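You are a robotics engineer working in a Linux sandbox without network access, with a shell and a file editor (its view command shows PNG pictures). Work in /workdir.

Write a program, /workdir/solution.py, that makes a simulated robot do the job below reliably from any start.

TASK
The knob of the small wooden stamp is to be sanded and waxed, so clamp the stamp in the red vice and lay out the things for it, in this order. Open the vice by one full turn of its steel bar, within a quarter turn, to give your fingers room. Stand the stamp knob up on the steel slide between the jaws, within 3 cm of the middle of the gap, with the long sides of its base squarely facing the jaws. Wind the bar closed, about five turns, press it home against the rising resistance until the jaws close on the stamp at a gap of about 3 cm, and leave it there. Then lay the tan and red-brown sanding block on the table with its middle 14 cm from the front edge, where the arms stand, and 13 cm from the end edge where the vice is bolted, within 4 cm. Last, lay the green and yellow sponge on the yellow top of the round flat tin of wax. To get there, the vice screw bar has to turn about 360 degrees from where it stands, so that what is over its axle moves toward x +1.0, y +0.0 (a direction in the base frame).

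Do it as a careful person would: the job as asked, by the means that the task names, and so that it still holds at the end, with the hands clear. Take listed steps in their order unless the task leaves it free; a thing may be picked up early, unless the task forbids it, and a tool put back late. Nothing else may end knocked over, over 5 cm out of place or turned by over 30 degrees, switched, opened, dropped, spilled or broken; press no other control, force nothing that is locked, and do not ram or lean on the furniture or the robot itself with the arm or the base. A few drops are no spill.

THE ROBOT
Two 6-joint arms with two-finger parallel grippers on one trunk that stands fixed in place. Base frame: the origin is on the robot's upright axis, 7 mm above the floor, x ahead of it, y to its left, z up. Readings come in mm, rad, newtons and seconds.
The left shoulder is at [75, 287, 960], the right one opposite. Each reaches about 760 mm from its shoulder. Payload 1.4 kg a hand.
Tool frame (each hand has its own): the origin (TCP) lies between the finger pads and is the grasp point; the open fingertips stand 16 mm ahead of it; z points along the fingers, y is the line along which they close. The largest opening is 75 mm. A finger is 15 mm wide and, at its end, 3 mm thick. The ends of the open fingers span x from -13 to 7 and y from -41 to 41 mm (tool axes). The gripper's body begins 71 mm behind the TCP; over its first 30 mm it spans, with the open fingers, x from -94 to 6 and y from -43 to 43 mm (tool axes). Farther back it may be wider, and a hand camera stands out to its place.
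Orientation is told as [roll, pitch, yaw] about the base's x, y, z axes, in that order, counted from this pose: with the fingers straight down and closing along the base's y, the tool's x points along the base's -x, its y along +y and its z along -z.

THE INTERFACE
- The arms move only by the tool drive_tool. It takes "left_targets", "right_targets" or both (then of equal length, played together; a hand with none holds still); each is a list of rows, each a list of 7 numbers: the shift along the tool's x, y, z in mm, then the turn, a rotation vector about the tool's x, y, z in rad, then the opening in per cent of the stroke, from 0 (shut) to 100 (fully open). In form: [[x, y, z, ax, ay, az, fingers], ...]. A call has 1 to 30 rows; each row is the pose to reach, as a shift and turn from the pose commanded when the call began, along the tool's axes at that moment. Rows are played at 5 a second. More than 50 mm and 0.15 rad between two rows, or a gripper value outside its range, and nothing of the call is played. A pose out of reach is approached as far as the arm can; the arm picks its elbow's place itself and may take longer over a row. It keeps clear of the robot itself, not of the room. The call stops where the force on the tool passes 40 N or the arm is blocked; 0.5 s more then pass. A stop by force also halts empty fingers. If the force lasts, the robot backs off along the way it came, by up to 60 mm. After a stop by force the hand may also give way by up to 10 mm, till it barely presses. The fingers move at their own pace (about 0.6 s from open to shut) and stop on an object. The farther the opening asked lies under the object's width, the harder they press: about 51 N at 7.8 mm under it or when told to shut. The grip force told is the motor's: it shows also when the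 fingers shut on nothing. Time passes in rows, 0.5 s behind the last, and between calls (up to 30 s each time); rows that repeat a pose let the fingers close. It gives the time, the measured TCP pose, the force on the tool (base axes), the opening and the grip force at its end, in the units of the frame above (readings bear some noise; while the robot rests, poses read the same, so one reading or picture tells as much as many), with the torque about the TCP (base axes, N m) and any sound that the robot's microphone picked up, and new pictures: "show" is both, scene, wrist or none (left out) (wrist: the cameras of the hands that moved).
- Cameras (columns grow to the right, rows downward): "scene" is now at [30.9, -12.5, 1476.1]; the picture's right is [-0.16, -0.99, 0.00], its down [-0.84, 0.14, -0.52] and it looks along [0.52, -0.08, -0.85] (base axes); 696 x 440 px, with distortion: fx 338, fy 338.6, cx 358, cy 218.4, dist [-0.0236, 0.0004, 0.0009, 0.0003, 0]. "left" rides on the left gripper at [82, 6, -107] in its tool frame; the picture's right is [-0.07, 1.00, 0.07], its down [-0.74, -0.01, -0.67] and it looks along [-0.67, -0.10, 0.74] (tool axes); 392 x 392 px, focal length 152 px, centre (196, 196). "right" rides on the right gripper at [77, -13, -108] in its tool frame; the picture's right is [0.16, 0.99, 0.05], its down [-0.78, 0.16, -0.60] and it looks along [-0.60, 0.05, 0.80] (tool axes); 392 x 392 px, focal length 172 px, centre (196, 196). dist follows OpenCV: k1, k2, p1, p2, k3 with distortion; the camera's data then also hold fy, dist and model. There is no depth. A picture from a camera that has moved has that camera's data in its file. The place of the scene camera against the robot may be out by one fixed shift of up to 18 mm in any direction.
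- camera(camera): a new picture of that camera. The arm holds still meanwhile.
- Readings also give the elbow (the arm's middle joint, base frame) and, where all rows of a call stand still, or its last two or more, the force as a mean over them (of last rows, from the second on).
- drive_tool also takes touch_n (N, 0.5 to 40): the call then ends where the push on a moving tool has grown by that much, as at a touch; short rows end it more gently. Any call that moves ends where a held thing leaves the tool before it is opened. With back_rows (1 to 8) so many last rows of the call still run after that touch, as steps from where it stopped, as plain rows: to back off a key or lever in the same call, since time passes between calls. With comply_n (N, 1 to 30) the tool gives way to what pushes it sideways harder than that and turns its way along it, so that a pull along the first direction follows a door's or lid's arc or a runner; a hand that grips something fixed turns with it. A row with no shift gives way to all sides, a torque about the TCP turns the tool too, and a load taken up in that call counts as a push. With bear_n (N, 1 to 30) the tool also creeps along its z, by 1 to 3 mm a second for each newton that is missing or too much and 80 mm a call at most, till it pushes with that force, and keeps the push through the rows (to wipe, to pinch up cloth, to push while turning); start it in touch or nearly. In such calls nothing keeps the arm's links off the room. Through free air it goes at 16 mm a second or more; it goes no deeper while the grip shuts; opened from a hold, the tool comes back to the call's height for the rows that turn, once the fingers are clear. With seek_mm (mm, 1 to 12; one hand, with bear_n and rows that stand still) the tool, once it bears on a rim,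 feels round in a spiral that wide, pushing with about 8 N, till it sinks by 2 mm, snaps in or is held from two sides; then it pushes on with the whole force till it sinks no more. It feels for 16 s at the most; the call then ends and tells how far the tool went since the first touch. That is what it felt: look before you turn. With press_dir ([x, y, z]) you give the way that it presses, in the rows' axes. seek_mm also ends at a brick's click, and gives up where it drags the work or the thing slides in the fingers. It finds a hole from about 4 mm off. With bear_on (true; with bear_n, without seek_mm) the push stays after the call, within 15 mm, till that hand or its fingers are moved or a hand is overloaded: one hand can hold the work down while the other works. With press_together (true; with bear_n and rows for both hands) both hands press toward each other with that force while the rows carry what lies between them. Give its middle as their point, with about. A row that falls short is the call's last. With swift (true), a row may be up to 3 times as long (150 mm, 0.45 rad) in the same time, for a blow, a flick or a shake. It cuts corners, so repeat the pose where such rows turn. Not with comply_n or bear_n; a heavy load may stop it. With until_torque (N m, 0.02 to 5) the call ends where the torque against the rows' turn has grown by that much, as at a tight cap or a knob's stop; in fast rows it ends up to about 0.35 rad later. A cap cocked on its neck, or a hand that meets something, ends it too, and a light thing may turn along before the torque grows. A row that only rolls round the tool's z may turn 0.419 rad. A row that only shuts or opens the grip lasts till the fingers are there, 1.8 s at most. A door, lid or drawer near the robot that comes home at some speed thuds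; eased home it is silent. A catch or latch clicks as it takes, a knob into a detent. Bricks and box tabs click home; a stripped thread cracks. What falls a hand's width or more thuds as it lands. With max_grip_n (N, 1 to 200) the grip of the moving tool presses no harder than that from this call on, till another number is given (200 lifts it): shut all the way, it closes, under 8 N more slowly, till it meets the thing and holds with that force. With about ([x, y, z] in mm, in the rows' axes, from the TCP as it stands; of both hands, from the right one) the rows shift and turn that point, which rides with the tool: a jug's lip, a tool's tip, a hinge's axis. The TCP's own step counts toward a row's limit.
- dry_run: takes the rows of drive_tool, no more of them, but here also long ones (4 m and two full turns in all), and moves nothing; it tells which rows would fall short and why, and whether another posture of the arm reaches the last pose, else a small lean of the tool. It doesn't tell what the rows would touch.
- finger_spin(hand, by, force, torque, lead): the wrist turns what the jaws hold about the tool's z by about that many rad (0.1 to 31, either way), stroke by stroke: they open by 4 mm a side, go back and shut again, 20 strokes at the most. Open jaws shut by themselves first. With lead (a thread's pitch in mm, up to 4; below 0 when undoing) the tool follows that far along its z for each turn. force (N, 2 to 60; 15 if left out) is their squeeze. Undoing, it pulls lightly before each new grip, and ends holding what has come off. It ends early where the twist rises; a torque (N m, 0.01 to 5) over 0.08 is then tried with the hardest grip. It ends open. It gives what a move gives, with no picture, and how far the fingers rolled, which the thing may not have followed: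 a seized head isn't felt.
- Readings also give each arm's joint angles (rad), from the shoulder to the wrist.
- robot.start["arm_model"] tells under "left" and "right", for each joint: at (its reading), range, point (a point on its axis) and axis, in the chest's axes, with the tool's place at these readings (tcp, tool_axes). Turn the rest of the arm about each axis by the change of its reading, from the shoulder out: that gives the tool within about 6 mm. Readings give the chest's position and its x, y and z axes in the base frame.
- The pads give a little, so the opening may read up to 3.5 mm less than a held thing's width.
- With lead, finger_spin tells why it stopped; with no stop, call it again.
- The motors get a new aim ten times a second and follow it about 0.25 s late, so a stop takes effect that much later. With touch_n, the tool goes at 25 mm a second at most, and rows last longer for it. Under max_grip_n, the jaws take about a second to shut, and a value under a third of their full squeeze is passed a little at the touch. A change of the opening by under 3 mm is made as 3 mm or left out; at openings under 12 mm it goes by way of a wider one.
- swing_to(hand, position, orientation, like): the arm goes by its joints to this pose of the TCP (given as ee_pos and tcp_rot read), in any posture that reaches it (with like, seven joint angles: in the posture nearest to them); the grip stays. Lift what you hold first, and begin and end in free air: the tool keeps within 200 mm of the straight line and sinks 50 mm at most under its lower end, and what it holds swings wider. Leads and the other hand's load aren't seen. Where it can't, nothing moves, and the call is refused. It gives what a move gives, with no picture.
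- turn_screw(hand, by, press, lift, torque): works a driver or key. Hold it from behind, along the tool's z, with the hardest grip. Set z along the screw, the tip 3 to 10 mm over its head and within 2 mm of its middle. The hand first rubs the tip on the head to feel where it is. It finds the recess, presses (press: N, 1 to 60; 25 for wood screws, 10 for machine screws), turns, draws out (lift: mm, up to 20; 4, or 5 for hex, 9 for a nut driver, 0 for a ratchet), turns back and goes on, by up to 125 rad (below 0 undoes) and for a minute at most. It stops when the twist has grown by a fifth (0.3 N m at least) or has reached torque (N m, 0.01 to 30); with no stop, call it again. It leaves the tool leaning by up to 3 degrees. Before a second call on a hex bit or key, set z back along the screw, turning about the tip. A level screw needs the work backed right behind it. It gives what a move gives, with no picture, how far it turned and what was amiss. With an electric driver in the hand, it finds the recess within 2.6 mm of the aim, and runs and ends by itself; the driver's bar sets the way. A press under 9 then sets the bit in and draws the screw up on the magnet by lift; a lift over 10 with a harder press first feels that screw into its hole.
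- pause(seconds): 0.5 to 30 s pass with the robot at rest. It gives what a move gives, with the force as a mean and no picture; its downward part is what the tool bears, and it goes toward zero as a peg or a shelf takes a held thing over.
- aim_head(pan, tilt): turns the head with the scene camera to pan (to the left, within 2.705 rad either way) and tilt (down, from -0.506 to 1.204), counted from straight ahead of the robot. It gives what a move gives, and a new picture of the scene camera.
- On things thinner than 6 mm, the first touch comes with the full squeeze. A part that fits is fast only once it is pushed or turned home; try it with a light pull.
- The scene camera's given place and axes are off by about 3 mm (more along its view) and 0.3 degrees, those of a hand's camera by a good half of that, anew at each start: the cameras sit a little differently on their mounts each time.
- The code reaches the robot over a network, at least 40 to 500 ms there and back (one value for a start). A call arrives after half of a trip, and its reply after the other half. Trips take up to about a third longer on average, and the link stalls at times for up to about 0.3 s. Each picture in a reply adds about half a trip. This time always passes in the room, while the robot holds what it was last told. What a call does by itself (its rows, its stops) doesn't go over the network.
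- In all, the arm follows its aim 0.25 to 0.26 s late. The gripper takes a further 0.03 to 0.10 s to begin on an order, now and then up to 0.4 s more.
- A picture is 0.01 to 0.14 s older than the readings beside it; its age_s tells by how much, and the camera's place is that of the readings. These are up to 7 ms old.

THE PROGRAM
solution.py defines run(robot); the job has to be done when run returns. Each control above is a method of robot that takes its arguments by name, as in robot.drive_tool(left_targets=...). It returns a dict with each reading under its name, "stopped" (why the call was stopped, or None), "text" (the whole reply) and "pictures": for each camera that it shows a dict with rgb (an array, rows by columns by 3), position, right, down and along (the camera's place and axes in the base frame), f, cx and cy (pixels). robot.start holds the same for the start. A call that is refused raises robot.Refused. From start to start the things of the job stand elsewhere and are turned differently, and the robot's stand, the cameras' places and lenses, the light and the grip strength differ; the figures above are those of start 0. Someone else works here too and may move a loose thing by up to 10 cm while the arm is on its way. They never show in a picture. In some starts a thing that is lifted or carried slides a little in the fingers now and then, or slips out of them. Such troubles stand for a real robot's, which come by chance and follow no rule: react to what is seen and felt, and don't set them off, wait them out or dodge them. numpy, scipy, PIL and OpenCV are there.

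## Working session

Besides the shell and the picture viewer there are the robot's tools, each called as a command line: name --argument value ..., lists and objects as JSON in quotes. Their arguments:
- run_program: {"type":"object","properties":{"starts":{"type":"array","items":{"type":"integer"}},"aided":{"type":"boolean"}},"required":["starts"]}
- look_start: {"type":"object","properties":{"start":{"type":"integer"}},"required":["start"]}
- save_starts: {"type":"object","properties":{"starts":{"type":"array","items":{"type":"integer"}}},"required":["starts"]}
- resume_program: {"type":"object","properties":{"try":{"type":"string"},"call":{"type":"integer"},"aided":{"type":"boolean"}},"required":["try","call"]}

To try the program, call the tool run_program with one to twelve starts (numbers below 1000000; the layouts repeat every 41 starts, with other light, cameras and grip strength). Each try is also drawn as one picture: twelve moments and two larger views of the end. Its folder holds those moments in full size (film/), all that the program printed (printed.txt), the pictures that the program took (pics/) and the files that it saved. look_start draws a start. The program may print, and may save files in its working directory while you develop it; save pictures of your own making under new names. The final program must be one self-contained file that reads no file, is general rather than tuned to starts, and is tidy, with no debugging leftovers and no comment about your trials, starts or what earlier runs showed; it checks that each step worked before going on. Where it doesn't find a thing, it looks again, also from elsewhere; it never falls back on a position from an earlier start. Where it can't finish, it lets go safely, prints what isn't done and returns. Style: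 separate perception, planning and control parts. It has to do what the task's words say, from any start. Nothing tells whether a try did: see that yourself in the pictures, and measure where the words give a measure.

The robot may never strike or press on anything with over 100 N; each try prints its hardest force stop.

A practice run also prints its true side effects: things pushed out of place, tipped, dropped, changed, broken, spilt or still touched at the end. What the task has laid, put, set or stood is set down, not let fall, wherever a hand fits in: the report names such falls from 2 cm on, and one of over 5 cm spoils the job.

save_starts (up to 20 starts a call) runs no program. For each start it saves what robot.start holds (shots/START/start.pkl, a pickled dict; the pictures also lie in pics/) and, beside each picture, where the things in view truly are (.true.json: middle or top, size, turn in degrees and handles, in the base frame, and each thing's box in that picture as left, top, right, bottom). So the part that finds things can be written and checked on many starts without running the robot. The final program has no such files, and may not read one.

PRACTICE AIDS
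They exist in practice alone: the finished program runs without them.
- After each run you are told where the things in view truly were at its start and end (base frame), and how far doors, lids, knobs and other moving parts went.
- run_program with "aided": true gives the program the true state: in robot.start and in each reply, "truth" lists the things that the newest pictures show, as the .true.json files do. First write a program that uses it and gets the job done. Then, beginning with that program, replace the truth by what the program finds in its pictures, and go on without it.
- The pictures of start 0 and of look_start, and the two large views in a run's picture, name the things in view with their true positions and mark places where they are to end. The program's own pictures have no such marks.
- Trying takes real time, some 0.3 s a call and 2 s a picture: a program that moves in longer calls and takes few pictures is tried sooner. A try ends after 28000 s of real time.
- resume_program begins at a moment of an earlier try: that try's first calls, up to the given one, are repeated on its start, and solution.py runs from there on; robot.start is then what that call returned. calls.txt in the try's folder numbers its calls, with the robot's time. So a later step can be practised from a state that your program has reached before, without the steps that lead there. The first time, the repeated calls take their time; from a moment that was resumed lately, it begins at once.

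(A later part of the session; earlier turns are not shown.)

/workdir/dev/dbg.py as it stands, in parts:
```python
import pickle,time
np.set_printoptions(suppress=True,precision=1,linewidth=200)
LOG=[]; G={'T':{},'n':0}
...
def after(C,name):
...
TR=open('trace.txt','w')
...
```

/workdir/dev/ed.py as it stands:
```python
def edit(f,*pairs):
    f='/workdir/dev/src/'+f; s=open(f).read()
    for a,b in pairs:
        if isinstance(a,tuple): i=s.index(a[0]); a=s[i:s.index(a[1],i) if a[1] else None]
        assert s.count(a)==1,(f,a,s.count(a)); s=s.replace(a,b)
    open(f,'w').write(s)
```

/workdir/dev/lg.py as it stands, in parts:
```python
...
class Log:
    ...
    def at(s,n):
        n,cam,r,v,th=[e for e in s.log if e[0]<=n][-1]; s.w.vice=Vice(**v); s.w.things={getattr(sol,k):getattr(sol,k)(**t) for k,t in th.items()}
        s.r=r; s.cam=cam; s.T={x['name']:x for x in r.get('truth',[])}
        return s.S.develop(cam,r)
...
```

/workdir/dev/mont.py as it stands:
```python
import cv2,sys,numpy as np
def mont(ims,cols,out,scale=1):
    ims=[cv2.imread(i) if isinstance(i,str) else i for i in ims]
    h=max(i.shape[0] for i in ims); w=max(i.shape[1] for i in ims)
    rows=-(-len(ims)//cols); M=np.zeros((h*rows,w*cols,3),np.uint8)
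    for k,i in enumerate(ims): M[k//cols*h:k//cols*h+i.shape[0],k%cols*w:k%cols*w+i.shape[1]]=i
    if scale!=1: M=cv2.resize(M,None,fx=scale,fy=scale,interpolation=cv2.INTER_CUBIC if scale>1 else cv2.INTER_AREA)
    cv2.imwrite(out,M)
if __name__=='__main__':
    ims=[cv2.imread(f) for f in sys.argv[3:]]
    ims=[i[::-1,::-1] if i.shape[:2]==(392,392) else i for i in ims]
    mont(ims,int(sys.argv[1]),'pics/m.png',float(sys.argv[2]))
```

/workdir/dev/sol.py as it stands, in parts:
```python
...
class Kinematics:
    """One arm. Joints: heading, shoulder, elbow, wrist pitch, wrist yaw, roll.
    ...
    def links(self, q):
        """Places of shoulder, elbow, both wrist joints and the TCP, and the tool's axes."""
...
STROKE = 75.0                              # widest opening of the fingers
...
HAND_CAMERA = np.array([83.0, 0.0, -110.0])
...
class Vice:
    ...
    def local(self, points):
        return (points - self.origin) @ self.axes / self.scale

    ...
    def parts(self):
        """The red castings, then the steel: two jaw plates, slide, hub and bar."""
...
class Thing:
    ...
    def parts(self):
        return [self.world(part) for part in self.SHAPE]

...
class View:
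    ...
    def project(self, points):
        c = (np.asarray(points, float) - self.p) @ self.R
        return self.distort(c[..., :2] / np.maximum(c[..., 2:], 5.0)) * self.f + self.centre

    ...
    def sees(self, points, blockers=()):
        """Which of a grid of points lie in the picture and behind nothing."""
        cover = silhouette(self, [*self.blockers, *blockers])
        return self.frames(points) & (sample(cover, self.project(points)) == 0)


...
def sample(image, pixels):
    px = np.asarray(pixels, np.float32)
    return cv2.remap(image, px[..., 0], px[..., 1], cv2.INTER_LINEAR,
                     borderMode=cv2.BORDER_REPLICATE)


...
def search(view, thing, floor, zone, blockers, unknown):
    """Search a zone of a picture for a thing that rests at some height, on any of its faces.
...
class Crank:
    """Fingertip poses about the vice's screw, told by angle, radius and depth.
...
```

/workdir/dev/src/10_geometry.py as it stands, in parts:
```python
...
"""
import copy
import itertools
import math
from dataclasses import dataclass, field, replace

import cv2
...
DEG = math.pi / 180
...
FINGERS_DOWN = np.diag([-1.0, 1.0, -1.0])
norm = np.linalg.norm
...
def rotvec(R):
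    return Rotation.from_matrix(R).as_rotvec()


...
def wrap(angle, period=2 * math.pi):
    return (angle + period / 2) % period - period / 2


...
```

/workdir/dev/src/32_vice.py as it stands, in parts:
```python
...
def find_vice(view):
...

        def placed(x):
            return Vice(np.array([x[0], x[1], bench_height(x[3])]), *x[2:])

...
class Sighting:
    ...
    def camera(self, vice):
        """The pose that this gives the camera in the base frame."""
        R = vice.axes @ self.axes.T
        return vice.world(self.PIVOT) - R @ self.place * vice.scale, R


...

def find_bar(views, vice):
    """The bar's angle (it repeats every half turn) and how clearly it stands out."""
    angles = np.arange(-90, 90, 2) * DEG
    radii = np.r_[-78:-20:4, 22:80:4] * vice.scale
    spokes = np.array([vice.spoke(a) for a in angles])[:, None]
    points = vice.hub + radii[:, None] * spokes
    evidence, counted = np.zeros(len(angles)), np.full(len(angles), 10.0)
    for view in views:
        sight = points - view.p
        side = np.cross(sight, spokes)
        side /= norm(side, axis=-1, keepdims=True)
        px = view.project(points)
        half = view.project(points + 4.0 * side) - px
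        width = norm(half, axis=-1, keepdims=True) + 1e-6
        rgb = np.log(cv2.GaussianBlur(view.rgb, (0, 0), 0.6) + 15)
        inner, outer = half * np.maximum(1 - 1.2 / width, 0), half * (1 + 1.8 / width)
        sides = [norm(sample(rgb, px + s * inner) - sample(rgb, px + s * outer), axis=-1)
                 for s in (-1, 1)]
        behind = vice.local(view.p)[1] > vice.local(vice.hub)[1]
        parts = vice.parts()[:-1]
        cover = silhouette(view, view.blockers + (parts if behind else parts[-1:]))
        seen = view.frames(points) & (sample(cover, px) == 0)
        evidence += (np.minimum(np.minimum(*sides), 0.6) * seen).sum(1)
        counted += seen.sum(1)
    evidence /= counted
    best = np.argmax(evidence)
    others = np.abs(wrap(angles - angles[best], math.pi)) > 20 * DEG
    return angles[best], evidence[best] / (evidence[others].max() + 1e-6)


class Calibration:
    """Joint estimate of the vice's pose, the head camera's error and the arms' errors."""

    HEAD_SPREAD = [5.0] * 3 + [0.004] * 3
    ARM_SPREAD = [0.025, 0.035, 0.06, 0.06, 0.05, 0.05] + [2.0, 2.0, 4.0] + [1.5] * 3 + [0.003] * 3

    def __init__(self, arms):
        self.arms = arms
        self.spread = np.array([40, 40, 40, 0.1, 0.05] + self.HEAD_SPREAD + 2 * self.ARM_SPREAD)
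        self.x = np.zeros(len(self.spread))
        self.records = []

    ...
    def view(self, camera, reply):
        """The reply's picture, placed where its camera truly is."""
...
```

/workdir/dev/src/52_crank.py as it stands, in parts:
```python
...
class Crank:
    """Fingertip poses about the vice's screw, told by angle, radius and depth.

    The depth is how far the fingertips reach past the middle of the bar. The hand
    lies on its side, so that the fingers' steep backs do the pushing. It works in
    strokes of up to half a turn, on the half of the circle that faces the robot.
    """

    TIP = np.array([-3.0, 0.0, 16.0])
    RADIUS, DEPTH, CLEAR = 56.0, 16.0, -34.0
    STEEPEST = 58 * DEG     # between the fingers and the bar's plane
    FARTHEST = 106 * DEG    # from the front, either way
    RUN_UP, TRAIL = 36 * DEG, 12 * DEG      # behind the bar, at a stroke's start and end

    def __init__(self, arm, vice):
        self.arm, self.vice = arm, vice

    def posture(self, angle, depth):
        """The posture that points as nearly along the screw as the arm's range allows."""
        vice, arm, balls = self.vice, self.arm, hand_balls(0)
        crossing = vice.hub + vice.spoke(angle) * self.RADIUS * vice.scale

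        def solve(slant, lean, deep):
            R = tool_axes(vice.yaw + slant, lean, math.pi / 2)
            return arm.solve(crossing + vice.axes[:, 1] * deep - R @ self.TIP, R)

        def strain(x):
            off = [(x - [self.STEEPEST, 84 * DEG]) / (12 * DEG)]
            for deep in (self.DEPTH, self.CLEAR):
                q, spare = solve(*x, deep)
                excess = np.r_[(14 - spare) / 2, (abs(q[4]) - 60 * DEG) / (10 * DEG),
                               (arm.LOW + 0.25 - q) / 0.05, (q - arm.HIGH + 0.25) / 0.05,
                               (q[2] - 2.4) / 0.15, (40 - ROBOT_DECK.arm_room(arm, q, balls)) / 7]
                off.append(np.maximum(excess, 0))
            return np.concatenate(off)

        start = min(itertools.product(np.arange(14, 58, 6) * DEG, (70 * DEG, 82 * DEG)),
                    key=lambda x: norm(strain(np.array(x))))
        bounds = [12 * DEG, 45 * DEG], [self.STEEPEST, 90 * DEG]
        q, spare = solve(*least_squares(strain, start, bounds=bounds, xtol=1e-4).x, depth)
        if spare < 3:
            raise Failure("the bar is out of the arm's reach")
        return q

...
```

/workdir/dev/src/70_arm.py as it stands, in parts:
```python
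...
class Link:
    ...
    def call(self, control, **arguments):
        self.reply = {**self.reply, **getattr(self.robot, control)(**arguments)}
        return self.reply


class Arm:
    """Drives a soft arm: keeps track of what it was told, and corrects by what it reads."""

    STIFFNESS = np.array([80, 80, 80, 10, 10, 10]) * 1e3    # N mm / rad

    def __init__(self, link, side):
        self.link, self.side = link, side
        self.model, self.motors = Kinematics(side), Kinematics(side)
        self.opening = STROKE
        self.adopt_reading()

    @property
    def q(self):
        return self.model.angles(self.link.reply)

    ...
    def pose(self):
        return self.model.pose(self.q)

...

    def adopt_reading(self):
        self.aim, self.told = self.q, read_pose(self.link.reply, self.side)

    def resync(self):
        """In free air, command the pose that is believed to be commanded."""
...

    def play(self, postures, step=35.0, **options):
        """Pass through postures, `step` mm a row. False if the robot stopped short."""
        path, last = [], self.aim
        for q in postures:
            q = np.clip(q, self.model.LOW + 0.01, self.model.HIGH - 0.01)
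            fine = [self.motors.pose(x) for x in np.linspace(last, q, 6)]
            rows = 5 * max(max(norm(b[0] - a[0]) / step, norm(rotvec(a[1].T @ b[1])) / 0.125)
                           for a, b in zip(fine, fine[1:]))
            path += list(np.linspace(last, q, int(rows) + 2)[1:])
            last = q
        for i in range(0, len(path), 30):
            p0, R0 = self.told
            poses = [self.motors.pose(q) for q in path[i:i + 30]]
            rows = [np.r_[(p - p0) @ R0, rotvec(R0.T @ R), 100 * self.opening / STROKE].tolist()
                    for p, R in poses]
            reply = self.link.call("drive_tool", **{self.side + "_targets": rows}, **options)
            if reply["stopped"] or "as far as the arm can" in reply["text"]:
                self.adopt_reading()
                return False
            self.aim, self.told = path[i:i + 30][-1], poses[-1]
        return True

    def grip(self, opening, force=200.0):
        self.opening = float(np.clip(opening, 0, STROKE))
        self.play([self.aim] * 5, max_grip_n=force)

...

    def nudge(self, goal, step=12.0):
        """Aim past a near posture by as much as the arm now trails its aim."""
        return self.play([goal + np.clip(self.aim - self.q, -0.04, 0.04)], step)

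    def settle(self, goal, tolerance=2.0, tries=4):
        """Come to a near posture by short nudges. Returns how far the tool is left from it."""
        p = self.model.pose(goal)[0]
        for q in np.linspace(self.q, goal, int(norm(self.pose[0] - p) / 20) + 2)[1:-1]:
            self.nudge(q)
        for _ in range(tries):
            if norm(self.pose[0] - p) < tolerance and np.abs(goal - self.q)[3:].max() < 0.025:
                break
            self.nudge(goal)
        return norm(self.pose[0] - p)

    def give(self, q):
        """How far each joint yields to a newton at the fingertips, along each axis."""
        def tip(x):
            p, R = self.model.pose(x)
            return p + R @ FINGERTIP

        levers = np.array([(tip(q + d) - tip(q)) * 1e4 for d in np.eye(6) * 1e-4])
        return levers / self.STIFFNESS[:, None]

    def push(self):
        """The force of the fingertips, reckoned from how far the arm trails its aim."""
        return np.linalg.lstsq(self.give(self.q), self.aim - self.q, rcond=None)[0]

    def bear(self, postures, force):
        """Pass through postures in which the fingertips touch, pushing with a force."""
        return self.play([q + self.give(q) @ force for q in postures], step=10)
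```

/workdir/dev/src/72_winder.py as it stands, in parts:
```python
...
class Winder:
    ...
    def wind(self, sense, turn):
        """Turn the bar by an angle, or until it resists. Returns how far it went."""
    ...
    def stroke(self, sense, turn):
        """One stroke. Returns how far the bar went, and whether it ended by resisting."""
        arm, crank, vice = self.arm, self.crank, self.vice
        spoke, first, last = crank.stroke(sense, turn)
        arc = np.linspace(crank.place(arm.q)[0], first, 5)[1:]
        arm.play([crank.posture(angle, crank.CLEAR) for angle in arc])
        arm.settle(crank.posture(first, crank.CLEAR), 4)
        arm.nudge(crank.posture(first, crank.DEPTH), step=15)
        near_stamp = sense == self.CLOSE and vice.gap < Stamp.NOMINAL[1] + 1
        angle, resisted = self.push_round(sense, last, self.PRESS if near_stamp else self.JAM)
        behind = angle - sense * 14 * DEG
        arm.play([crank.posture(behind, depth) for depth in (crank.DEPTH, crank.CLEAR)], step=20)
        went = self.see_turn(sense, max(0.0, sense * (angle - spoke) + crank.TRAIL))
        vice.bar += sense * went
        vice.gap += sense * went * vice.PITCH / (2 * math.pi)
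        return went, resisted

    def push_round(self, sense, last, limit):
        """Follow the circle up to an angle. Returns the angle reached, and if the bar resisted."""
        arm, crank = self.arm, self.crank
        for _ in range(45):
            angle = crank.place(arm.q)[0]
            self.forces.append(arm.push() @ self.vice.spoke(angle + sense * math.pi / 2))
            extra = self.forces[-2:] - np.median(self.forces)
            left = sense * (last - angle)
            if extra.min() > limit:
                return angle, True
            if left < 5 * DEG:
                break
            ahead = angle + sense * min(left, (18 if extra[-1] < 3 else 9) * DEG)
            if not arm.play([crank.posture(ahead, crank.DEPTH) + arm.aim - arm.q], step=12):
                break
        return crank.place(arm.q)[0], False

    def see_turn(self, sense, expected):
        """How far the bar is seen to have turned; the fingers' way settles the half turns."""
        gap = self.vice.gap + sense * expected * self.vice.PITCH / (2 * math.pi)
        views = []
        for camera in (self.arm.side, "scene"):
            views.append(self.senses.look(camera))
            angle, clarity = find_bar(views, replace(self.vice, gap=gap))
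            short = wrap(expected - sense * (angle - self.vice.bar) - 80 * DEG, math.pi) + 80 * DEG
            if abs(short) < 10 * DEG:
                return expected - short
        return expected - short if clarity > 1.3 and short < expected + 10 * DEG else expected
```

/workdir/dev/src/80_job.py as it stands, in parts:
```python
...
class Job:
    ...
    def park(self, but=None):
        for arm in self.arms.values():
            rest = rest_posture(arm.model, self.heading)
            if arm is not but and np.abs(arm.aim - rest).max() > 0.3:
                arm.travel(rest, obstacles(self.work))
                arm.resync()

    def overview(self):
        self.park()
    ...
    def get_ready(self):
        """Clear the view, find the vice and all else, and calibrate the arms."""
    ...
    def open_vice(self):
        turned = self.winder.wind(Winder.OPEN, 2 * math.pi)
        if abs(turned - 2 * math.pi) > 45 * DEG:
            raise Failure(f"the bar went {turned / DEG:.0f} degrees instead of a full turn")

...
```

```bash
cd /workdir
python3 - <<'P'
import sys; sys.path.insert(0,'dev')
from ed import edit
edit('10_geometry.py',('import copy\n',''),('import math\n','import math\nimport re\n'))
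edit('70_arm.py',
(('    STIFFNESS','    def __init__'),'''    STIFFNESS = np.array([80, 80, 80, 10, 10, 10]) * 1e3    # N mm / rad
    SHOULDER_LAG = 0.014        # how far friction holds the shoulder behind its aim

'''),
('''        self.opening = STROKE
        self.adopt_reading()
''','''        self.opening = STROKE
        self.aim = self.q
'''),
(('    def adopt_reading','    def play'),'''    def resync(self, q):
        """Command a near posture outright, as rows count from a command that can't be read."""
        p, R = self.motors.pose(q)
        turn = Rotation.from_matrix(R @ FINGERS_DOWN).as_euler("xyz")
        self.aim = q
        with suppress(self.link.robot.Refused):
            self.link.call("swing_to", hand=self.side, position=p.tolist(),
                           orientation=turn.tolist(),
                           like=list(self.link.reply[self.side + "_joint angles"]))

'''),
(('        for i in range(0, len(path), 30):','    def grip'),'''        while path:
            (p0, R0), leg, path = self.motors.pose(self.aim), path[:30], path[30:]
            rows = [np.r_[(p - p0) @ R0, rotvec(R0.T @ R), 100 * self.opening / STROKE].tolist()
                    for p, R in map(self.motors.pose, leg)]
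            reply = self.link.call("drive_tool", **{self.side + "_targets": rows}, **options)
            short = re.search(r"as far as the arm can: rows? (\\d+)", reply["text"])
            if reply["stopped"] or short:
                self.resync(self.q if reply["stopped"] else [self.aim, *leg][int(short[1]) - 1])
                return False
            self.aim = leg[-1]
        return True

'''),
(('    def nudge','    def give'),'''    def nudge(self, goal, step=12.0):
        """Aim past a near posture by as much as the arm will trail its aim."""
        lead = np.clip(self.aim - self.q, -0.04, 0.04)
        if abs(goal[1] - self.q[1]) > 0.003:
            sense = np.sign(goal[1] - self.q[1])
            lead[1] = sense * max(sense * lead[1], self.SHOULDER_LAG)
        return self.play([goal + lead], step)

    def trim(self, goal):
        """Take out a small error of the tool's pose, sparing the shoulder, which sticks."""
        p1, R1 = self.model.pose(goal)

        def error(q):
            p, R = self.model.pose(q)
            return np.r_[p - p1, 60 * rotvec(R @ R1.T)]

        J = np.array([(error(self.q + d) - error(self.q)) * 1e4 for d in np.eye(6) * 1e-4])
        damping = np.diag([20, 600, 80, 20, 20, 10]) ** 2
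        self.play([self.aim - np.linalg.solve(J @ J.T + damping, J @ error(self.q))], step=12)

    def settle(self, goal, tolerance=2.0, tries=3):
        """Come to a near posture by short steps. Returns how far the tool is left from it."""
        def miss(q):
            return norm(self.pose[0] - self.model.pose(q)[0])

        if miss(goal) > 4 or np.abs(goal - self.q)[3:].max() > 0.04:
            for q in np.linspace(self.q, goal, int(miss(goal) / 20) + 2)[1:]:
                self.nudge(q)
        for _ in range(tries):
            if not tolerance < miss(goal) < 15:
                break
            self.trim(goal)
        return miss(goal)

'''))
edit('10_geometry.py',('from dataclasses','from contextlib import suppress\nfrom dataclasses'))
edit('80_job.py',('''                arm.resync()

    def overview''','''                arm.resync(arm.aim)

    def overview'''),('''            arm.resync()
            lift''','''            arm.resync(arm.q)
            lift'''))
edit('32_vice.py',(('def find_bar','class Calibration'),'''def bar_contrast(view, vice, points, spokes):
    """How well a bar through each point shows against both its sides, and if it is in sight."""
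    side = np.cross(points - view.p, spokes)
    px = view.project(points)
    half = view.project(points + 4.0 * side / norm(side, axis=-1, keepdims=True)) - px
    width = norm(half, axis=-1, keepdims=True) + 1e-6
    rgb = np.log(cv2.GaussianBlur(view.rgb, (0, 0), 0.6) + 15)
    inner, outer = half * np.maximum(1 - 1.2 / width, 0), half * (1 + 1.8 / width)
    sides = [norm(sample(rgb, px + s * inner) - sample(rgb, px + s * outer), axis=-1)
             for s in (-1, 1)]
    behind = vice.local(view.p)[1] > vice.local(vice.hub)[1]
    seen = view.sees(points, vice.parts()[0 if behind else -2:-1])
    return np.minimum(np.minimum(*sides), 0.6) * seen, seen


def find_bar(views, vice):
    """The bar's angle (it repeats every half turn) and how clearly it stands out."""
    angles = np.arange(-90, 90, 2) * DEG
    radii = np.r_[-78:-20:4, 22:80:4] * vice.scale
    spokes = np.array([vice.spoke(a) for a in angles])[:, None]
    evidence = np.zeros(len(angles))
    for along_screw in np.linspace(-6, 6, 9):
        points = vice.hub + along_screw * vice.axes[:, 1] + radii[:, None] * spokes
        contrast, seen = np.sum([bar_contrast(v, vice, points, spokes) for v in views], (0, 3))
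        evidence = np.maximum(evidence, contrast / (seen + 10) * (1 - (along_screw / 16) ** 2))
    best = np.argmax(evidence)
    others = np.abs(wrap(angles - angles[best], math.pi)) > 20 * DEG
    return angles[best], evidence[best] / (evidence[others].max() + 1e-6)


'''))
edit('52_crank.py',
(('    TIP = ','    def posture'),'''    TIP = np.array([-3.0, 0.0, 16.0])
    FLANKS = np.array([(x, side * (3 + 0.32 * back), 16 - back) for x in (-13, -3, 7)
                       for side in (-1, 1) for back in range(0, 70)])
    DEPTH, CLEAR = 16.0, -34.0
    STEEPEST = 58 * DEG     # between the fingers and the bar's plane
    RUN_UP = 16 * DEG
    LONGEST = 140 * DEG     # after half a turn, the bar would look as if it hadn't moved

    def __init__(self, arm, vice):
        self.arm, self.vice = arm, vice
        spare = min(arm.solve(*arm.pose(self.posture(end, self.DEPTH)))[1]
                    for end in (-106 * DEG, 106 * DEG))
        self.farthest = np.interp(spare, (20, 40), (106, 118)) * DEG    # from the front

'''),
('''        crossing = vice.hub + vice.spoke(angle) * self.RADIUS * vice.scale
''','''        crossing = vice.hub + vice.spoke(angle) * (54 + 6 * math.sin(angle) ** 2) * vice.scale
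'''),
(('    def place',None),'''    def polar(self, q, points):
        """Angles, radii and depths of points of the tool, in a posture."""
        p, R = self.arm.pose(q)
        u, depth, w = ((p + points @ R.T - self.vice.hub) @ self.vice.axes).T
        return np.arctan2(w, -u), np.hypot(u, w), depth

    def place(self, q):
        return self.polar(q, self.TIP)

    def pushed_to(self, q, sense):
        """The angle of the bar's end that lies against the fingers in a posture."""
        angles, radii, depths = self.polar(q, self.FLANKS)
        beside = np.abs(depths) < np.abs(depths).min() + 2
        return sense * (sense * angles + 4 / radii)[beside].max()

    def touching(self, spoke, sense):
        """The fingertips' angle when they lie against the bar's end, as far as they can go."""
        angle = np.clip(spoke, -self.farthest, self.farthest)
        for _ in range(3):
            angle += spoke - self.pushed_to(self.posture(angle, self.DEPTH), sense)
            angle = np.clip(angle, -self.farthest, self.farthest)
        return angle

    def stroke(self, sense, turn):
        """For the next stroke: the angle of the end to push, and the fingers' first and last."""
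        ahead = sense * (120 * DEG - self.farthest)
        spoke = wrap(self.vice.bar - ahead, math.pi) + ahead
        first = self.touching(spoke, sense) - sense * self.RUN_UP
        last = self.touching(spoke + sense * min(turn, self.LONGEST), sense)
        return spoke, np.clip(first, -self.farthest, self.farthest), last
'''),
('strokes of up to half a turn,','strokes of under half a turn,'))
edit('72_winder.py',
(('        angle, resisted = self.push_round','        vice.bar += '),'''        resisted = self.push_round(sense, last, self.PRESS if near_stamp else self.JAM)
        expected = max(0.0, sense * (crank.pushed_to(arm.q, sense) - spoke))
        behind = np.clip(crank.place(arm.q)[0] - sense * 12 * DEG, -crank.farthest, crank.farthest)
        arm.play([crank.posture(behind, depth) for depth in (crank.DEPTH, crank.CLEAR)], step=20)
        went = self.see_turn(sense, expected)
'''),
(('    def push_round','    def see_turn'),'''    def push_round(self, sense, last, limit):
        """Follow the circle up to an angle. Returns whether the bar resisted before that.

        The fingers hardly slide on the bar, so only the push round the circle may build up.
        """
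        arm, crank, vice = self.arm, self.crank, self.vice
        for _ in range(45):
            angle, spoke = crank.place(arm.q)[0], crank.pushed_to(arm.q, sense)
            axes = np.array([vice.spoke(spoke + sense * math.pi / 2), vice.spoke(spoke),
                             vice.axes[:, 1]])
            force = axes @ arm.push()
            self.forces.append(force[0])
            extra = self.forces[-2:] - np.median(self.forces)
            left = sense * (last - angle)
            if extra.min() > limit:
                return True
            if left < 3 * DEG:
                break
            excess = (force - np.clip(force, (-1, -1, -1), (30, 1, 2))) @ axes
            lead = arm.aim - arm.q - arm.give(arm.q) @ excess
            ahead = angle + sense * min(left + 2 * DEG, (18 if extra[-1] < 3 else 9) * DEG)
            if not arm.play([crank.posture(ahead, crank.DEPTH) + lead], step=12):
                break
        return False

'''),
(('            short = wrap(expected',None),'''            short = wrap(expected - sense * (angle - self.vice.bar) - 70 * DEG, math.pi) + 70 * DEG
            if abs(short) < 12 * DEG:
                return expected - short
        return expected - short if clarity > 1.3 and short < expected + 12 * DEG else expected
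'''))
P
sed -i 's/^import pickle,time/import pickle,time,copy/' dev/dbg.py
cat > dev/e9.py <<'E'
@after(Arm,'play')
def _(r,s,*a,**k):
    j=G['job']
    if G.get('watch') and sys._getframe(2).f_code.co_name=='push_round' and G['watch'][0]<j.work.vice.gap<G['watch'][1]:
        f=sys._getframe(2).f_locals; sense=f['sense']; c=j.winder.crank; v=j.work.vice; sp=c.pushed_to(s.q,sense)
        F=np.array([v.spoke(sp+sense*math.pi/2),v.spoke(sp),v.axes[:,1]]); W=F@j.link.reply['right_wrist_force']; F=F@s.push()
        T={x['name']:x for x in j.link.robot.camera(camera='scene')['truth']}; b=T.get('vice screw bar',{}).get('now'); st=T.get('grade stamp',{})
        print('W',b,'sp %.0f'%(sp/DEG),F,W,st.get('yaw'),st.get('tilt'),file=TR,flush=True)
def run(robot):
    j=Job(robot); j.get_ready(); j.open_vice(); G['watch']=(22,33)
    j.winder.PRESS=12
    j.winder.wind(-1,2*math.pi*(j.work.vice.gap-22)/6); j.park()
    pickle.dump(dict(log=LOG,x=j.senses.calibration.x,corner=j.work.corner,clutter=j.work.clutter),open('log.pkl','wb'))
E
dev/build.sh dev/dbg.py dev/e9.py
```

```text
(no output)
```

run_program --starts '[4,39,36]' --aided true

```text
start 4: the program crashed; ended at 414 s after 359 calls; force stops 0; side effects: none; picture: runs/019_start4/film.png
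truly, at the start (base frame, mm): vice screw bar middle [249.0, -577.0, 788.0], turned to 3400.0 degrees (shut 0.0, open 200.0); grade stamp middle [335.0, -263.0, 781.0], turned 44.0 degrees; vice jaw middle [299.0, -527.0, 811.0], slid to 54.0 (shut 0.0, open 76.0); sanding block middle [537.0, -321.0, 760.0], turned 80.0 degrees; right front corner of the table top [330.0, -182.0, 745.0], turned -135.0 degrees; scouring sponge middle [448.0, -166.0, 760.0]; tin of table wax middle [344.0, -86.0, 755.0], turned -141.0 degrees
truly, at the end (base frame, mm): vice screw bar middle [265.0, -561.0, 788.0], turned to 1978.5 degrees (shut 0.0, open 200.0); grade stamp middle [335.0, -263.0, 781.0], turned 44.0 degrees; vice jaw middle [315.0, -511.0, 811.0], slid to 31.4 (shut 0.0, open 76.0); sanding block middle [537.0, -321.0, 760.0], turned 80.0 degrees; right front corner of the table top [330.0, -182.0, 745.0], turned -135.0 degrees; scouring sponge middle [448.0, -166.0, 760.0]; tin of table wax middle [344.0, -86.0, 755.0], turned -141.0 degrees; disc sander plug middle [605.0, -650.0, 874.0], turned -135.0 degrees; disc sander cord middle [615.0, -600.0, 769.0]
truly, parts that move: vice screw bar turns from 0 (shut) to 200 (open) degrees: 3400 at the start, 1978.5 to 3755.9 on the way, 1978.5 at the end; vice jaw slides from 0 (shut) to 76 (open) mm: 54 at the start, 31.4 to 59.7 on the way, 31.4 at the end; sander switch turns from -22 (shut) to 22 (open) degrees: -22 at the start, -22 to -22 on the way, -22 at the end; moisture meter power key slides from 0 (shut) to 1 (open) mm: -0 at the start, -0 to -0 on the way, -0 at the end; sanding disc turns from 0 (shut) to 360 (open) degrees: 0 at the start, 0 to 0 on the way, 0 at the end
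][144-4 c1.1 F4 3675+5][42+2 c1.5 F4 3721+1][26+4 c1.7 F4 3756-8]
#90 wound 350 gap 62.4 Fmed 1.9 [-0.1  4.   3.7  3.   2.4  3.5]
[118-13 c1.3 F3 3649-19][136+4 c1.1 F3 3493+1][136+4 c1.1 F3 3356+2][84-11 c1.8 F3 3290-16][134+5 c1.1 F3 3138+2][140+1 c1.1 F4 3002-2][90-15 c1.4 F4 2931-21][132+6 c1.3 F3 2774+4][140+2 c1.0 F3 2640-2][73+0 c1.3 F4 2570-5][143-2 c1.6 F4 2426-4][126+11 c1.1 F3 2288+8][106-13 c1.4 F5 2208-18]#284 STOP None ["right hand out of reach, approached as far as the arm can: row 2 (row 2: the arm would meet the robot's body; short by 3.0 mm and 0.0 rad)"]
[32-4 c1.3 F2 2162-4]#291 STOP None ["right hand out of reach, approached as far as the arm can: row 2 (row 2: the arm would meet the robot's body; short by 5.0 mm and 0.017 rad)"]
[8-0 c1.5 F1 2151-1][124+0 c1.2 F4 2030-5]#314 STOP None ["right hand out of reach, approached as far as the arm can: row 2 (row 2: the arm would meet the robot's body; short by 5.0 mm and 0.0 rad)"]
[26+6 c1.1 F2 1995+5]#322 STOP None ["right hand out of reach, approached as far as the arm can: row 1 (row 1: the arm would meet the robot's body; short by 5.0 mm and 0.0 rad)"]
[6+4 c1.6 F1 1990+4]#331 STOP None ["right hand out of reach, approached as far as the arm can: row 1 (row 1: the arm would meet the robot's body; short by 3.0 mm and 0.017 rad)"]
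[12-0 c1.3 F1 1982+0]#338 STOP None ["right hand out of reach, approached as far as the arm can: row 2 (row 2: the arm would meet the robot's body; short by 9.0 mm and 0.035 rad)"]
[6-2 c1.3 F-0 1978-2]#343 STOP None ["right hand out of reach, approached as far as the arm can: row 2 (row 2: the arm would meet the robot's body; short by 9.0 mm and 0.017 rad)"]
[0-0 c1.6 F0 1978-2]#350 STOP None ["right hand out of reach, approached as far as the arm can: row 1 (row 1: the arm would meet the robot's body; short by 8.0 mm and 0.035 rad)"]
[0-0 c1.3 F1 1978-2]Traceback (most recent call last):
  File "<frozen runpy>", line 203, in _run_module_as_main
  File "<frozen runpy>", line 88, in _run_code
  File "solution.py", line 2124, in run
    j.winder.wind(-1,2*math.pi*(j.work.vice.gap-22)/6); j.park()
    ~~~~~~~~~~~~~^^^^^^^^^^^^^^^^^^^^^^^^^^^^^^^^^^^^^
  File "solution.py", line 2036, in w
    r=f(*a,**k)
  File "solution.py", line 1620, in wind
    raise Failure("the bar doesn't follow the fingers")
<run_path>.Failure: the bar doesn't follow the fingers

start 39: the program ran to its end; ended at 575 s after 493 calls; force stops 0; side effects: none; picture: runs/019_start39/film.png
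truly, at the start (base frame, mm): vice screw bar middle [443.0, -374.0, 848.0], turned to 3400.0 degrees (shut 0.0, open 200.0); grade stamp middle [446.0, -187.0, 840.0], turned -114.0 degrees; vice jaw middle [491.0, -314.0, 873.0], slid to 57.9 (shut 0.0, open 82.0); sanding block middle [689.0, -19.0, 816.0], turned -81.0 degrees; right front corner of the table top [481.0, 57.0, 801.0], turned -129.0 degrees; scouring sponge middle [581.0, 175.0, 818.0]; tin of table wax middle [546.0, 69.0, 812.0], turned 143.0 degrees
truly, at the end (base frame, mm): vice screw bar middle [465.0, -346.0, 848.0], turned to 1316.5 degrees (shut 0.0, open 200.0); grade stamp middle [446.0, -187.0, 840.0], turned -114.0 degrees; vice jaw middle [513.0, -287.0, 873.0], slid to 22.4 (shut 0.0, open 82.0); sanding block middle [689.0, -19.0, 816.0], turned -81.0 degrees; right front corner of the table top [481.0, 57.0, 801.0], turned -129.0 degrees; scouring sponge middle [581.0, 175.0, 818.0]; tin of table wax middle [546.0, 69.0, 812.0], turned 143.0 degrees
truly, parts that move: vice screw bar turns from 0 (shut) to 200 (open) degrees: 3400 at the start, 1316.5 to 3750.2 on the way, 1316.5 at the end; vice jaw slides from 0 (shut) to 82 (open) mm: 57.9 at the start, 22.4 to 63.9 on the way, 22.4 at the end; sander switch turns from -22 (shut) to 22 (open) degrees: -22 at the start, -22 to -22 on the way, -22 at the end
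#36 ready n11 scale 1.020 gap 56.7 bar -20 [-372.   -6.] [ 3.3 -0.8  4.5]
[138+4 c1.4 F3 3537+1][142+3 c1.9 F4 3682-2][44+0 c1.1 F2 3718+5][19+0 c1.1 F3 3750-7]
#145 wound 343 gap 62.4 Fmed 2.0 [ 1.   0.9  0.5 -0.  -0.1 -0.1]
[95-3 c2.1 F3 3647+1][144-7 c1.3 F4 3512-8][139+0 c1.1 F3 3374-9][79-0 c2.5 F3 3284+2][136+2 c1.4 F4 3148+2][44-2 c2.0 F3 3103+3][136+5 c1.8 F4 2967+3][44-2 c2.0 F3 2923+3][146-9 c1.1 F4 2789-9][142-1 c1.3 F4 2648-10][72-4 c2.0 F3 2565+1][140+1 c1.5 F4 2427-1][142+3 c1.4 F4 2291-7][76-3 c2.0 F3 2207+1][138+1 c1.2 F5 2071-1][40-0 c2.3 F3 2027+3][140-0 c1.1 F3 1892-2][42-2 c1.9 F3 1845+3][146-6 c1.1 F3 1710-8][140+2 c1.3 F4 1568-6][78-3 c1.7 F3 1484-0][134+3 c1.3 F3 1348+1][32-2 c2.4 F2 1316+2]
#443 wound 2425 gap 22.0 Fmed 2.1 [ 2.5  1.2 -0.4  2.   2.5  2.4]

start 36: the program ran to its end; ended at 624 s after 503 calls; force stops 0; side effects: none; picture: runs/019_start36/film.png
truly, at the start (base frame, mm): vice screw bar middle [748.0, -105.0, 850.0], turned to 3400.0 degrees (shut 0.0, open 200.0); grade stamp middle [565.0, 66.0, 842.0], turned -162.0 degrees; vice jaw middle [740.0, -30.0, 875.0], slid to 57.8 (shut 0.0, open 82.0); sanding block middle [789.0, 344.0, 819.0], turned -102.0 degrees; right front corner of the table top [468.0, 223.0, 803.0], turned -83.0 degrees; scouring sponge middle [564.0, 379.0, 820.0]; tin of table wax middle [391.0, 350.0, 814.0], turned -8.0 degrees; moisture meter power key middle [620.0, 530.0, 829.0], slid to -0.0 (shut 0.0, open 2.0); moisture meter middle [647.0, 511.0, 817.0], turned -35.0 degrees
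truly, at the end (base frame, mm): vice screw bar middle [744.0, -70.0, 850.0], turned to 1300.5 degrees (shut 0.0, open 200.0); grade stamp middle [565.0, 66.0, 842.0], turned -162.0 degrees; vice jaw middle [735.0, 6.0, 875.0], slid to 22.1 (shut 0.0, open 82.0); sanding block middle [789.0, 344.0, 819.0], turned -102.0 degrees; right front corner of the table top [468.0, 223.0, 803.0], turned -83.0 degrees; scouring sponge middle [564.0, 379.0, 820.0]; tin of table wax middle [391.0, 350.0, 814.0], turned -8.0 degrees
truly, parts that move: vice screw bar turns from 0 (shut) to 200 (open) degrees: 3400 at the start, 1300.5 to 3750.8 on the way, 1300.5 at the end; vice jaw slides from 0 (shut) to 82 (open) mm: 57.8 at the start, 22.1 to 63.8 on the way, 22.1 at the end; moisture meter power key slides from 0 (shut) to 2 (open) mm: -0 at the start, -0 to -0 on the way, -0 at the end; sander switch turns from -22 (shut) to 22 (open) degrees: -22 at the start, -22 to -22 on the way, -22 at the end
#35 ready n11 scale 1.017 gap 57.0 bar -22 [-372.   -6.] [-6.6  2.2 -4. ]
[132-3 c1.2 F3 3530+0][146-3 c1.7 F3 3676+0][34-4 c1.3 F2 3708+2][42+7 c2.8 F3 3751+1]
#89 wound 354 gap 62.9 Fmed 2.5 [ 2.2 -2.5  2.8  2.6  2.8  2.8]
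[82-3 c1.7 F3 3671-1][142-1 c2.7 F3 3525+3][44-8 c1.7 F3 3488-4][144-3 c1.9 F3 3340+0][38-7 c1.6 F3 3305-3][144-4 c1.9 F3 3158+0][40-8 c1.8 F4 3123-5][144-7 c1.6 F3 2974+0][20+2 c1.4 F3 2948+6][142-1 c2.7 F3 2810+2][38+4 c1.4 F3 2766+8][142-1 c2.6 F3 2631+1][44-7 c1.5 F3 2590-2][144-5 c2.6 F3 2444-0][34-1 c1.5 F3 2408+2][144-3 c2.3 F3 2267-1][40-9 c1.7 F4 2230-4][144-3 c2.1 F3 2081+1][44-8 c1.5 F3 2042-4][146-5 c2.4 F3 1893-1][18+3 c1.5 F3 1870+4][142-1 c2.2 F3 1729+3][42-7 c1.7 F3 1692-2][142-2 c2.2 F3 1547+1][44-5 c1.5 F4 1505-1][144-2 c2.0 F3 1359+1][34-6 c1.5 F3 1326-0][24+7 c1.5 F2 1300+2]
#448 wound 2450 gap 22.1 Fmed 2.2 [ 2.9  3.1 -0.3  2.2  2.5  2.4]
```

```bash
cd /workdir && awk -F'[# ]' '$2>=278 && $2<=294' runs/019_start4/trace.txt | cut -c1-175; awk -F'[# ]' '$2>=310 && $2<=345' runs/019_start4/trace.txt | cut -c1-175; awk -F'[# ]' '$2>=76 && $2<=100' runs/019_start39/trace.txt | cut -c1-175; python3 - <<'P'
import sys; sys.path.insert(0,'dev')
from lg import *
g=Log('016_start4'); g.at(53); A=g.S.calibration.arms['right']; v=replace(g.w.vice,gap=33); K=Crank(A,v); M=Kinematics('right'); print(A.offset/DEG,A.shift)
for a in (-118,-90,-60,-30,0,30,60,118):
    q=K.posture(a*DEG,16); J,R=M.links(q); print(a,q/DEG,J[2:].round().ravel(),'cam',(J[-1]+R@HAND_CAMERA).round())
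P
```

```text
#279 r stroke<wind<run [ -35.  -149.1   99.7] aim [0.6 0.1 1. ] dq [  5 -10  -1  -4 -10   8] w 0.0 F [-0.2 -0.2 -0.2] sp 156
#280 r nudge<stroke<wind [ -28.  -106.1  102. ] aim [-4.9  6.9  0.7] dq [11 -3 11 22 -5  2] w 0.0 F [-0.6  2.3 -0.5] sp 204
#281 r push_round<stroke<wind [ -35.6 -105.2   95.9] aim [-12.2  12.   -1. ] dq [ 9 19 16 64 -4 -5] w 0.0 F [-2.8  3.9  0.1] sp 207
#282 r push_round<stroke<wind [-53.4 -98.   85.5] aim [-4.8  4.9 -2.4] dq [  7  10   7  15 -11   1] w 0.0 F [-0.4  2.3 -0.7] sp 209
#283 r push_round<stroke<wind [-60.7 -95.8  72.4] aim [-3.   1.  -6.1] dq [ -1  20  -2   0 -12 -15] w 0.0 F [-0.   1.2 -1.1] sp 207
#285 r push_round<stroke<wind [-63.1 -95.8  59.3] aim [-1.3 -0.8 -1.7] dq [ -3  -2   3  -7 -11   0] w 0.0 F [-0.5 -0.8 -0.4] sp 204
#286 r stroke<wind<run [ -56.  -148.7   72.7] aim [-2.8 -0.6 -3.1] dq [ -6  18  -9  19  -7 -22] w 0.0 F [-1.1 -0.2  0.4] sp 156
#288 r stroke<wind<run [ -56.6 -149.    71.8] aim [-2.5  0.2 -3.1] dq [ -4  18  -7  16  -5 -20] w 0.0 F [-0.7  0.3  0.2] sp 156
#289 r nudge<stroke<wind [ -60.3 -101.9   68.7] aim [2.3 0.2 3.2] dq [  3 -13   6 -13  12   9] w 0.0 F [ 1.2  0.2 -0. ] sp 204
#290 r push_round<stroke<wind [ -59.7 -100.3   58.5] aim [-0.7  1.8 -3.4] dq [ 3 17 -2 -2  4 -8] w 0.0 F [ 1.2  2.1 -0.9] sp 205
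#292 r push_round<stroke<wind [-61.6 -97.8  47.8] aim [-0.5  0.  -1.2] dq [  3 -17  11 -29 -17  19] w 0.0 F [ 0.4 -0.3 -1.4] sp 192
#293 r stroke<wind<run [ -59.6 -148.1   62.5] aim [-1.8 -0.7 -3. ] dq [-5 15 -6  7 -5 -5] w 0.0 F [-0.6 -0.2  0.1] sp 154
#310 r nudge<stroke<wind [-14.5 -99.  106.5] aim [1.1 1.5 3.7] dq [  3 -14  10 -17  11  11] w 0.0 F [1.6 0.6 0.1] sp 201
#311 r push_round<stroke<wind [-25.7 -97.7 105.9] aim [-6.2  3.1 -1.4] dq [-4 12  5 34  1 -9] w 0.0 F [-2.5  0.1  0.7] sp 210
#312 r push_round<stroke<wind [-41.9 -95.8  96.9] aim [-4.3  1.3 -4.3] dq [ -2  10   6   7 -16  -2] w 0.0 F [-1.   0.3 -0.6] sp 210
#313 r push_round<stroke<wind [-52.1 -95.5  84.8] aim [-5.1  0.6 -6.2] dq [ -5  12   7   1 -21 -13] w 0.0 F [-1.  -0.  -0.9] sp 211
#315 r push_round<stroke<wind [-57.7 -95.3  74.6] aim [-3.  -0.1 -3.7] dq [ -2   4   1   2 -21  -4] w 0.0 F [-1.2 -0.5 -0.5] sp 211
#316 r stroke<wind<run [ -50.2 -145.7   86.5] aim [-1.4 -0.8 -2.2] dq [-4  5 -1 -1 -8  1] w 0.0 F [-0.5 -0.5 -0.1] sp 159
#318 r stroke<wind<run [ -45.6 -145.7   90.4] aim [ 1.2 -0.4  2.5] dq [  4 -17   4 -11  -5  11] w 0.0 F [-0.  -0.7 -0.1] sp 159
#319 r nudge<stroke<wind [-44.3 -97.6  92.1] aim [1.3 1.3 3.2] dq [  4 -15   9 -16   9  10] w 0.0 F [ 1.5  0.7 -0.2] sp 210
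#320 r push_round<stroke<wind [-53.8 -94.4  82. ] aim [-0.5 -0.1 -0.1] dq [-4  8 -1  6  9 -3] w 0.0 F [-0.1 -0.1  0.5] sp 213
#321 r push_round<stroke<wind [-59.  -95.3  71.1] aim [-1.4 -1.1 -5. ] dq [ -5  15  -4  -4  -7 -14] w 0.0 F [-0.1 -0.  -0.7] sp 209
#323 r push_round<stroke<wind [-59.7 -95.4  69. ] aim [-0.6 -1.  -3. ] dq [ -3   3   1 -11  -7  -5] w 0.0 F [ 0.2 -0.2 -0.7] sp 208
#324 r stroke<wind<run [ -53.3 -145.2   82.1] aim [-1.2 -1.  -2.7] dq [ -4  20 -15  22  -5 -18] w 0.0 F [-1.1 -0.1  0.5] sp 162
#327 r stroke<wind<run [ -50.7 -145.5   85.1] aim [ 1.2 -0.5  1.9] dq [  4 -10  -3  -1  -5   3] w 0.0 F [-0.4 -0.5  0.1] sp 160
#328 r nudge<stroke<wind [-49.6 -97.5  86.4] aim [1.9 0.7 3.2] dq [  3 -11   6 -12  12   8] w 0.0 F [ 1.4  0.5 -0. ] sp 210
#329 r push_round<stroke<wind [-57.  -94.9  74.1] aim [ 0.3 -0.4  0.4] dq [ -3  11  -9  18   9 -13] w 0.0 F [-0.7 -0.1  0.8] sp 213
#330 r push_round<stroke<wind [-60.5 -95.5  64.1] aim [-0.7 -1.1 -5.5] dq [ -3  23 -11   4  -4 -23] w 0.0 F [-0.1  0.4 -0.6] sp 208
#332 r push_round<stroke<wind [-60.6 -94.9  59.7] aim [-0.6 -1.7 -1.1] dq [ -3 -11   7 -16 -13   1] w 0.0 F [-0.3 -1.4 -0.6] sp 204
#333 r stroke<wind<run [ -56.9 -145.3   73.2] aim [-1.5 -0.8 -2.4] dq [-4 12 -7  9 -8 -7] w 0.0 F [-0.8 -0.4  0.2] sp 159
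#335 r stroke<wind<run [ -56.8 -145.4   74. ] aim [-0.6 -0.6 -0.6] dq [-1  2 -4  3 -8  3] w 0.0 F [-0.7 -0.5  0.2] sp 159
#336 r nudge<stroke<wind [-57.4 -99.   72.3] aim [1.5 0.9 3.5] dq [ 5 -7 -1  8 10 -7] w 0.0 F [0.2 0.5 0.5] sp 210
#337 r push_round<stroke<wind [-60.3 -95.9  61.1] aim [ 0.1  0.6 -1.5] dq [ -1  16  -5   7  12 -14] w 0.0 F [ 0.7  1.2 -0. ] sp 208
#338 r push_round<stroke<wind [-60.7 -95.6  55.2] aim [-0.6  0.1 -4.2] dq [ -2  16  -2  -7   4 -14] w 0.0 F [ 1.   1.1 -0.8] sp 197
#339 r stroke<wind<run [ -58.8 -145.4   70.4] aim [-0.9 -0.6 -3.5] dq [-3 16 -8  4 -4 -4] w 0.0 F [-0.2  0.1 -0.1] sp 159
#341 r stroke<wind<run [ -58.1 -146.3   70.5] aim [-1.5  0.4 -3.5] dq [-3 13  0 -2 -1 -4] w 0.0 F [ 0.2  0.6 -0.5] sp 157
#342 r nudge<stroke<wind [-59.7 -99.2  67.2] aim [1.5 1.  2.1] dq [  4 -10   9 -17  13   8] w 0.0 F [ 1.8  1.  -0.5] sp 207
#344 r push_round<stroke<wind [-61.5 -97.   61.8] aim [ 1.   0.9 -0.8] dq [ 3 12 -6  2 11 -3] w 0.0 F [ 1.   1.5 -0.2] sp 210
#345 r stroke<wind<run [ -56.  -144.9   75.5] aim [-1.9 -0.9 -3.3] dq [ -5  19 -12  16  -7 -14] w 0.0 F [-1.  -0.2  0.3] sp 160
#76 r push_round<stroke<wind [ -47.6 -139.9   47. ] aim [-13.9  25.9  21.5] dq [ 39 -20  -7 -14 126  19] w 0.0 F [-2.6  6.   2.9] sp 316
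#77 r push_round<stroke<wind [ -50.3 -139.9   54. ] aim [-12.4  25.   22. ] dq [ 38 -22 -12  -7 119  23] w 0.0 F [-2.7  5.4  3. ] sp 316
#78 r push_round<stroke<wind [ -51.4 -139.1   61.6] aim [-9.4 24.3 25.2] dq [ 34 -26 -12 -20 118  28] w 0.0 F [-2.7  4.4  4.3] sp 313
#79 r push_round<stroke<wind [ -47.9 -139.7   70.3] aim [-7.7 24.6 29.6] dq [ 28 -28 -15 -32 132  34] w 0.0 F [-3.2  3.7  6.1] sp 311
#80 r push_round<stroke<wind [ -47.3 -139.9   75.4] aim [ 0.4 22.8 38. ] dq [ 18 -35 -25 -58 135  25] w 0.0 F [-3.3  1.6  8.7] sp 310
#81 r push_round<stroke<wind [ -40.6 -139.    85.9] aim [ 6.3 20.6 40.6] dq [ 14 -30 -27 -92 121  21] w 0.0 F [-1.3  2.9  7.8] sp 306
#82 r push_round<stroke<wind [ -37.9 -135.6   98.9] aim [ 9.5 13.  27.6] dq [ 10  -4 -27 -87  73  24] w 0.0 F [1.8 5.6 3.5] sp 304
#83 r push_round<stroke<wind [ -27.3 -133.   107.8] aim [10.6  6.2 19.3] dq [  3  -1 -27 -59  35  12] w 0.0 F [1.6 3.  2.5] sp 301
#84 r stroke<wind<open_vice [ -42.3 -176.6  102.4] aim [ 2.7 -1.4  5. ] dq [ -7  -7 -13  12   9 -10] w 0.0 F [-1.9 -3.5  2.1] sp 300
#86 r stroke<wind<open_vice [ -46.1 -177.9  101.5] aim [ 2.5 -2.4  2.9] dq [-7 -8 -4  2 -1 -6] w 0.0 F [-1.1 -3.2  1.7] sp 300
#87 r nudge<settle<stroke [ -43.4 -181.3  104.6] aim [ 2.4 -1.4  4.4] dq [ -4 -13  -4  -1  -2  -5] w 0.0 F [-0.9 -2.7  1.6] sp 298
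#88 r nudge<stroke<wind [ -40.  -131.   104.3] aim [-2.4 -0.5 -3.4] dq [-1  5  9 -5  1  0] w 0.0 F [ 0.3  0.8 -0.4] sp 301
#89 r push_round<stroke<wind [ -29.9 -131.2  108.4] aim [ 2.7 -0.1  1.9] dq [ -5   8  -3 -20   9  11] w 0.0 F [0.5 0.8 0.8] sp 301
#90 r push_round<stroke<wind [ -19.7 -131.6  111.4] aim [9.1 0.1 5.5] dq [ -2   9 -16 -34  -5   8] w 0.0 F [2.1 2.1 0.5] sp 299
#91 r push_round<stroke<wind [  -2.3 -131.4  110.9] aim [ 9.6 -0.4  8.1] dq [ -2   1 -15 -36  -9  11] w 0.0 F [2.1 1.4 1. ] sp 293
#92 r push_round<stroke<wind [  15.7 -131.8  106.2] aim [ 7.5 -0.9  4.8] dq [ -2   7 -13 -32  -9  10] w 0.0 F [1.7 1.2 1.2] sp 289
#93 r stroke<wind<open_vice [   3.3 -179.7  105.8] aim [ 0.7 -1.9  6. ] dq [ -8 -14  -6  11  14  -8] w 0.0 F [-2.1 -3.3  1.2] sp 287
#96 r stroke<wind<open_vice [  11.4 -180.5   -2.9] aim [ 0.8 -2.  -1. ] dq [ -8  14  -7 -11  12   9] w 0.0 F [-0.5 -1.   1.2] sp 279
#97 r nudge<stroke<wind [  11.9 -134.7   -2.9] aim [ 1.   0.3 -2.3] dq [  1  17  -6 -20  -2  10] w 0.0 F [0.9 1.1 0.5] sp 278
#98 r push_round<stroke<wind [   2.1 -134.5  -10.5] aim [-6.4  2.7  0.7] dq [ 5 -7  9 11 18 -9] w 0.0 F [-1.3 -0.2  0.2] sp 290
#99 r push_round<stroke<wind [  -6.3 -138.3   -7.2] aim [-17.5   9.1   1.7] dq [18 -8 19 16 52 -5] w 0.0 F [-2.5  1.3  0.8] sp 300
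#100 r push_round<stroke<wind [ -15.8 -138.9   -3.4] aim [-26.5  15.8   1.3] dq [36 -8 18 43 75 -4] w 0.0 F [-2.8  5.2 -1. ] sp 308
[ 0.2 -0.7  0.1 -0.4  0.6  1.3] [-0.2 -0.7  0.7]
-118 [-76.7  54.9 112.8  10.6  66.4   1.5] [ 140. -637.  885.  141. -639.  811.  280. -563.  744.] cam [ 163. -504.  788.]
-90 [-79.1  55.4 116.3  12.4  66.8  -4.8] [ 123. -626.  876.  122. -621.  802.  261. -544.  737.] cam [ 144. -485.  779.]
-60 [-83.   56.7 117.4  22.9  71.  -18.2] [ 100. -623.  867.   97. -602.  797.  242. -524.  745.] cam [ 121. -466.  778.]
-30 [-86.3  62.1 111.3  49.7  76.7 -44.1] [  82. -641.  847.   79. -590.  793.  229. -511.  765.] cam [ 105. -454.  783.]
0 [-86.9  55.5 115.2  51.6  75.6 -43.4] [  78. -636.  878.   75. -586.  823.  225. -507.  792.] cam [ 101. -450.  812.]
30 [-85.5  43.3 121.3  41.9  71.9 -27.9] [  86. -623.  932.   83. -590.  866.  229. -512.  819.] cam [ 107. -454.  850.]
60 [-82.8  36.4 121.4  37.6  70.  -16.7] [ 101. -622.  968.   98. -603.  897.  242. -525.  842.] cam [ 122. -467.  878.]
118 [-76.7  36.9 114.7  26.7  66.4   1.5] [ 140. -638.  984.  141. -640.  910.  280. -564.  843.] cam [ 163. -505.  887.]
```

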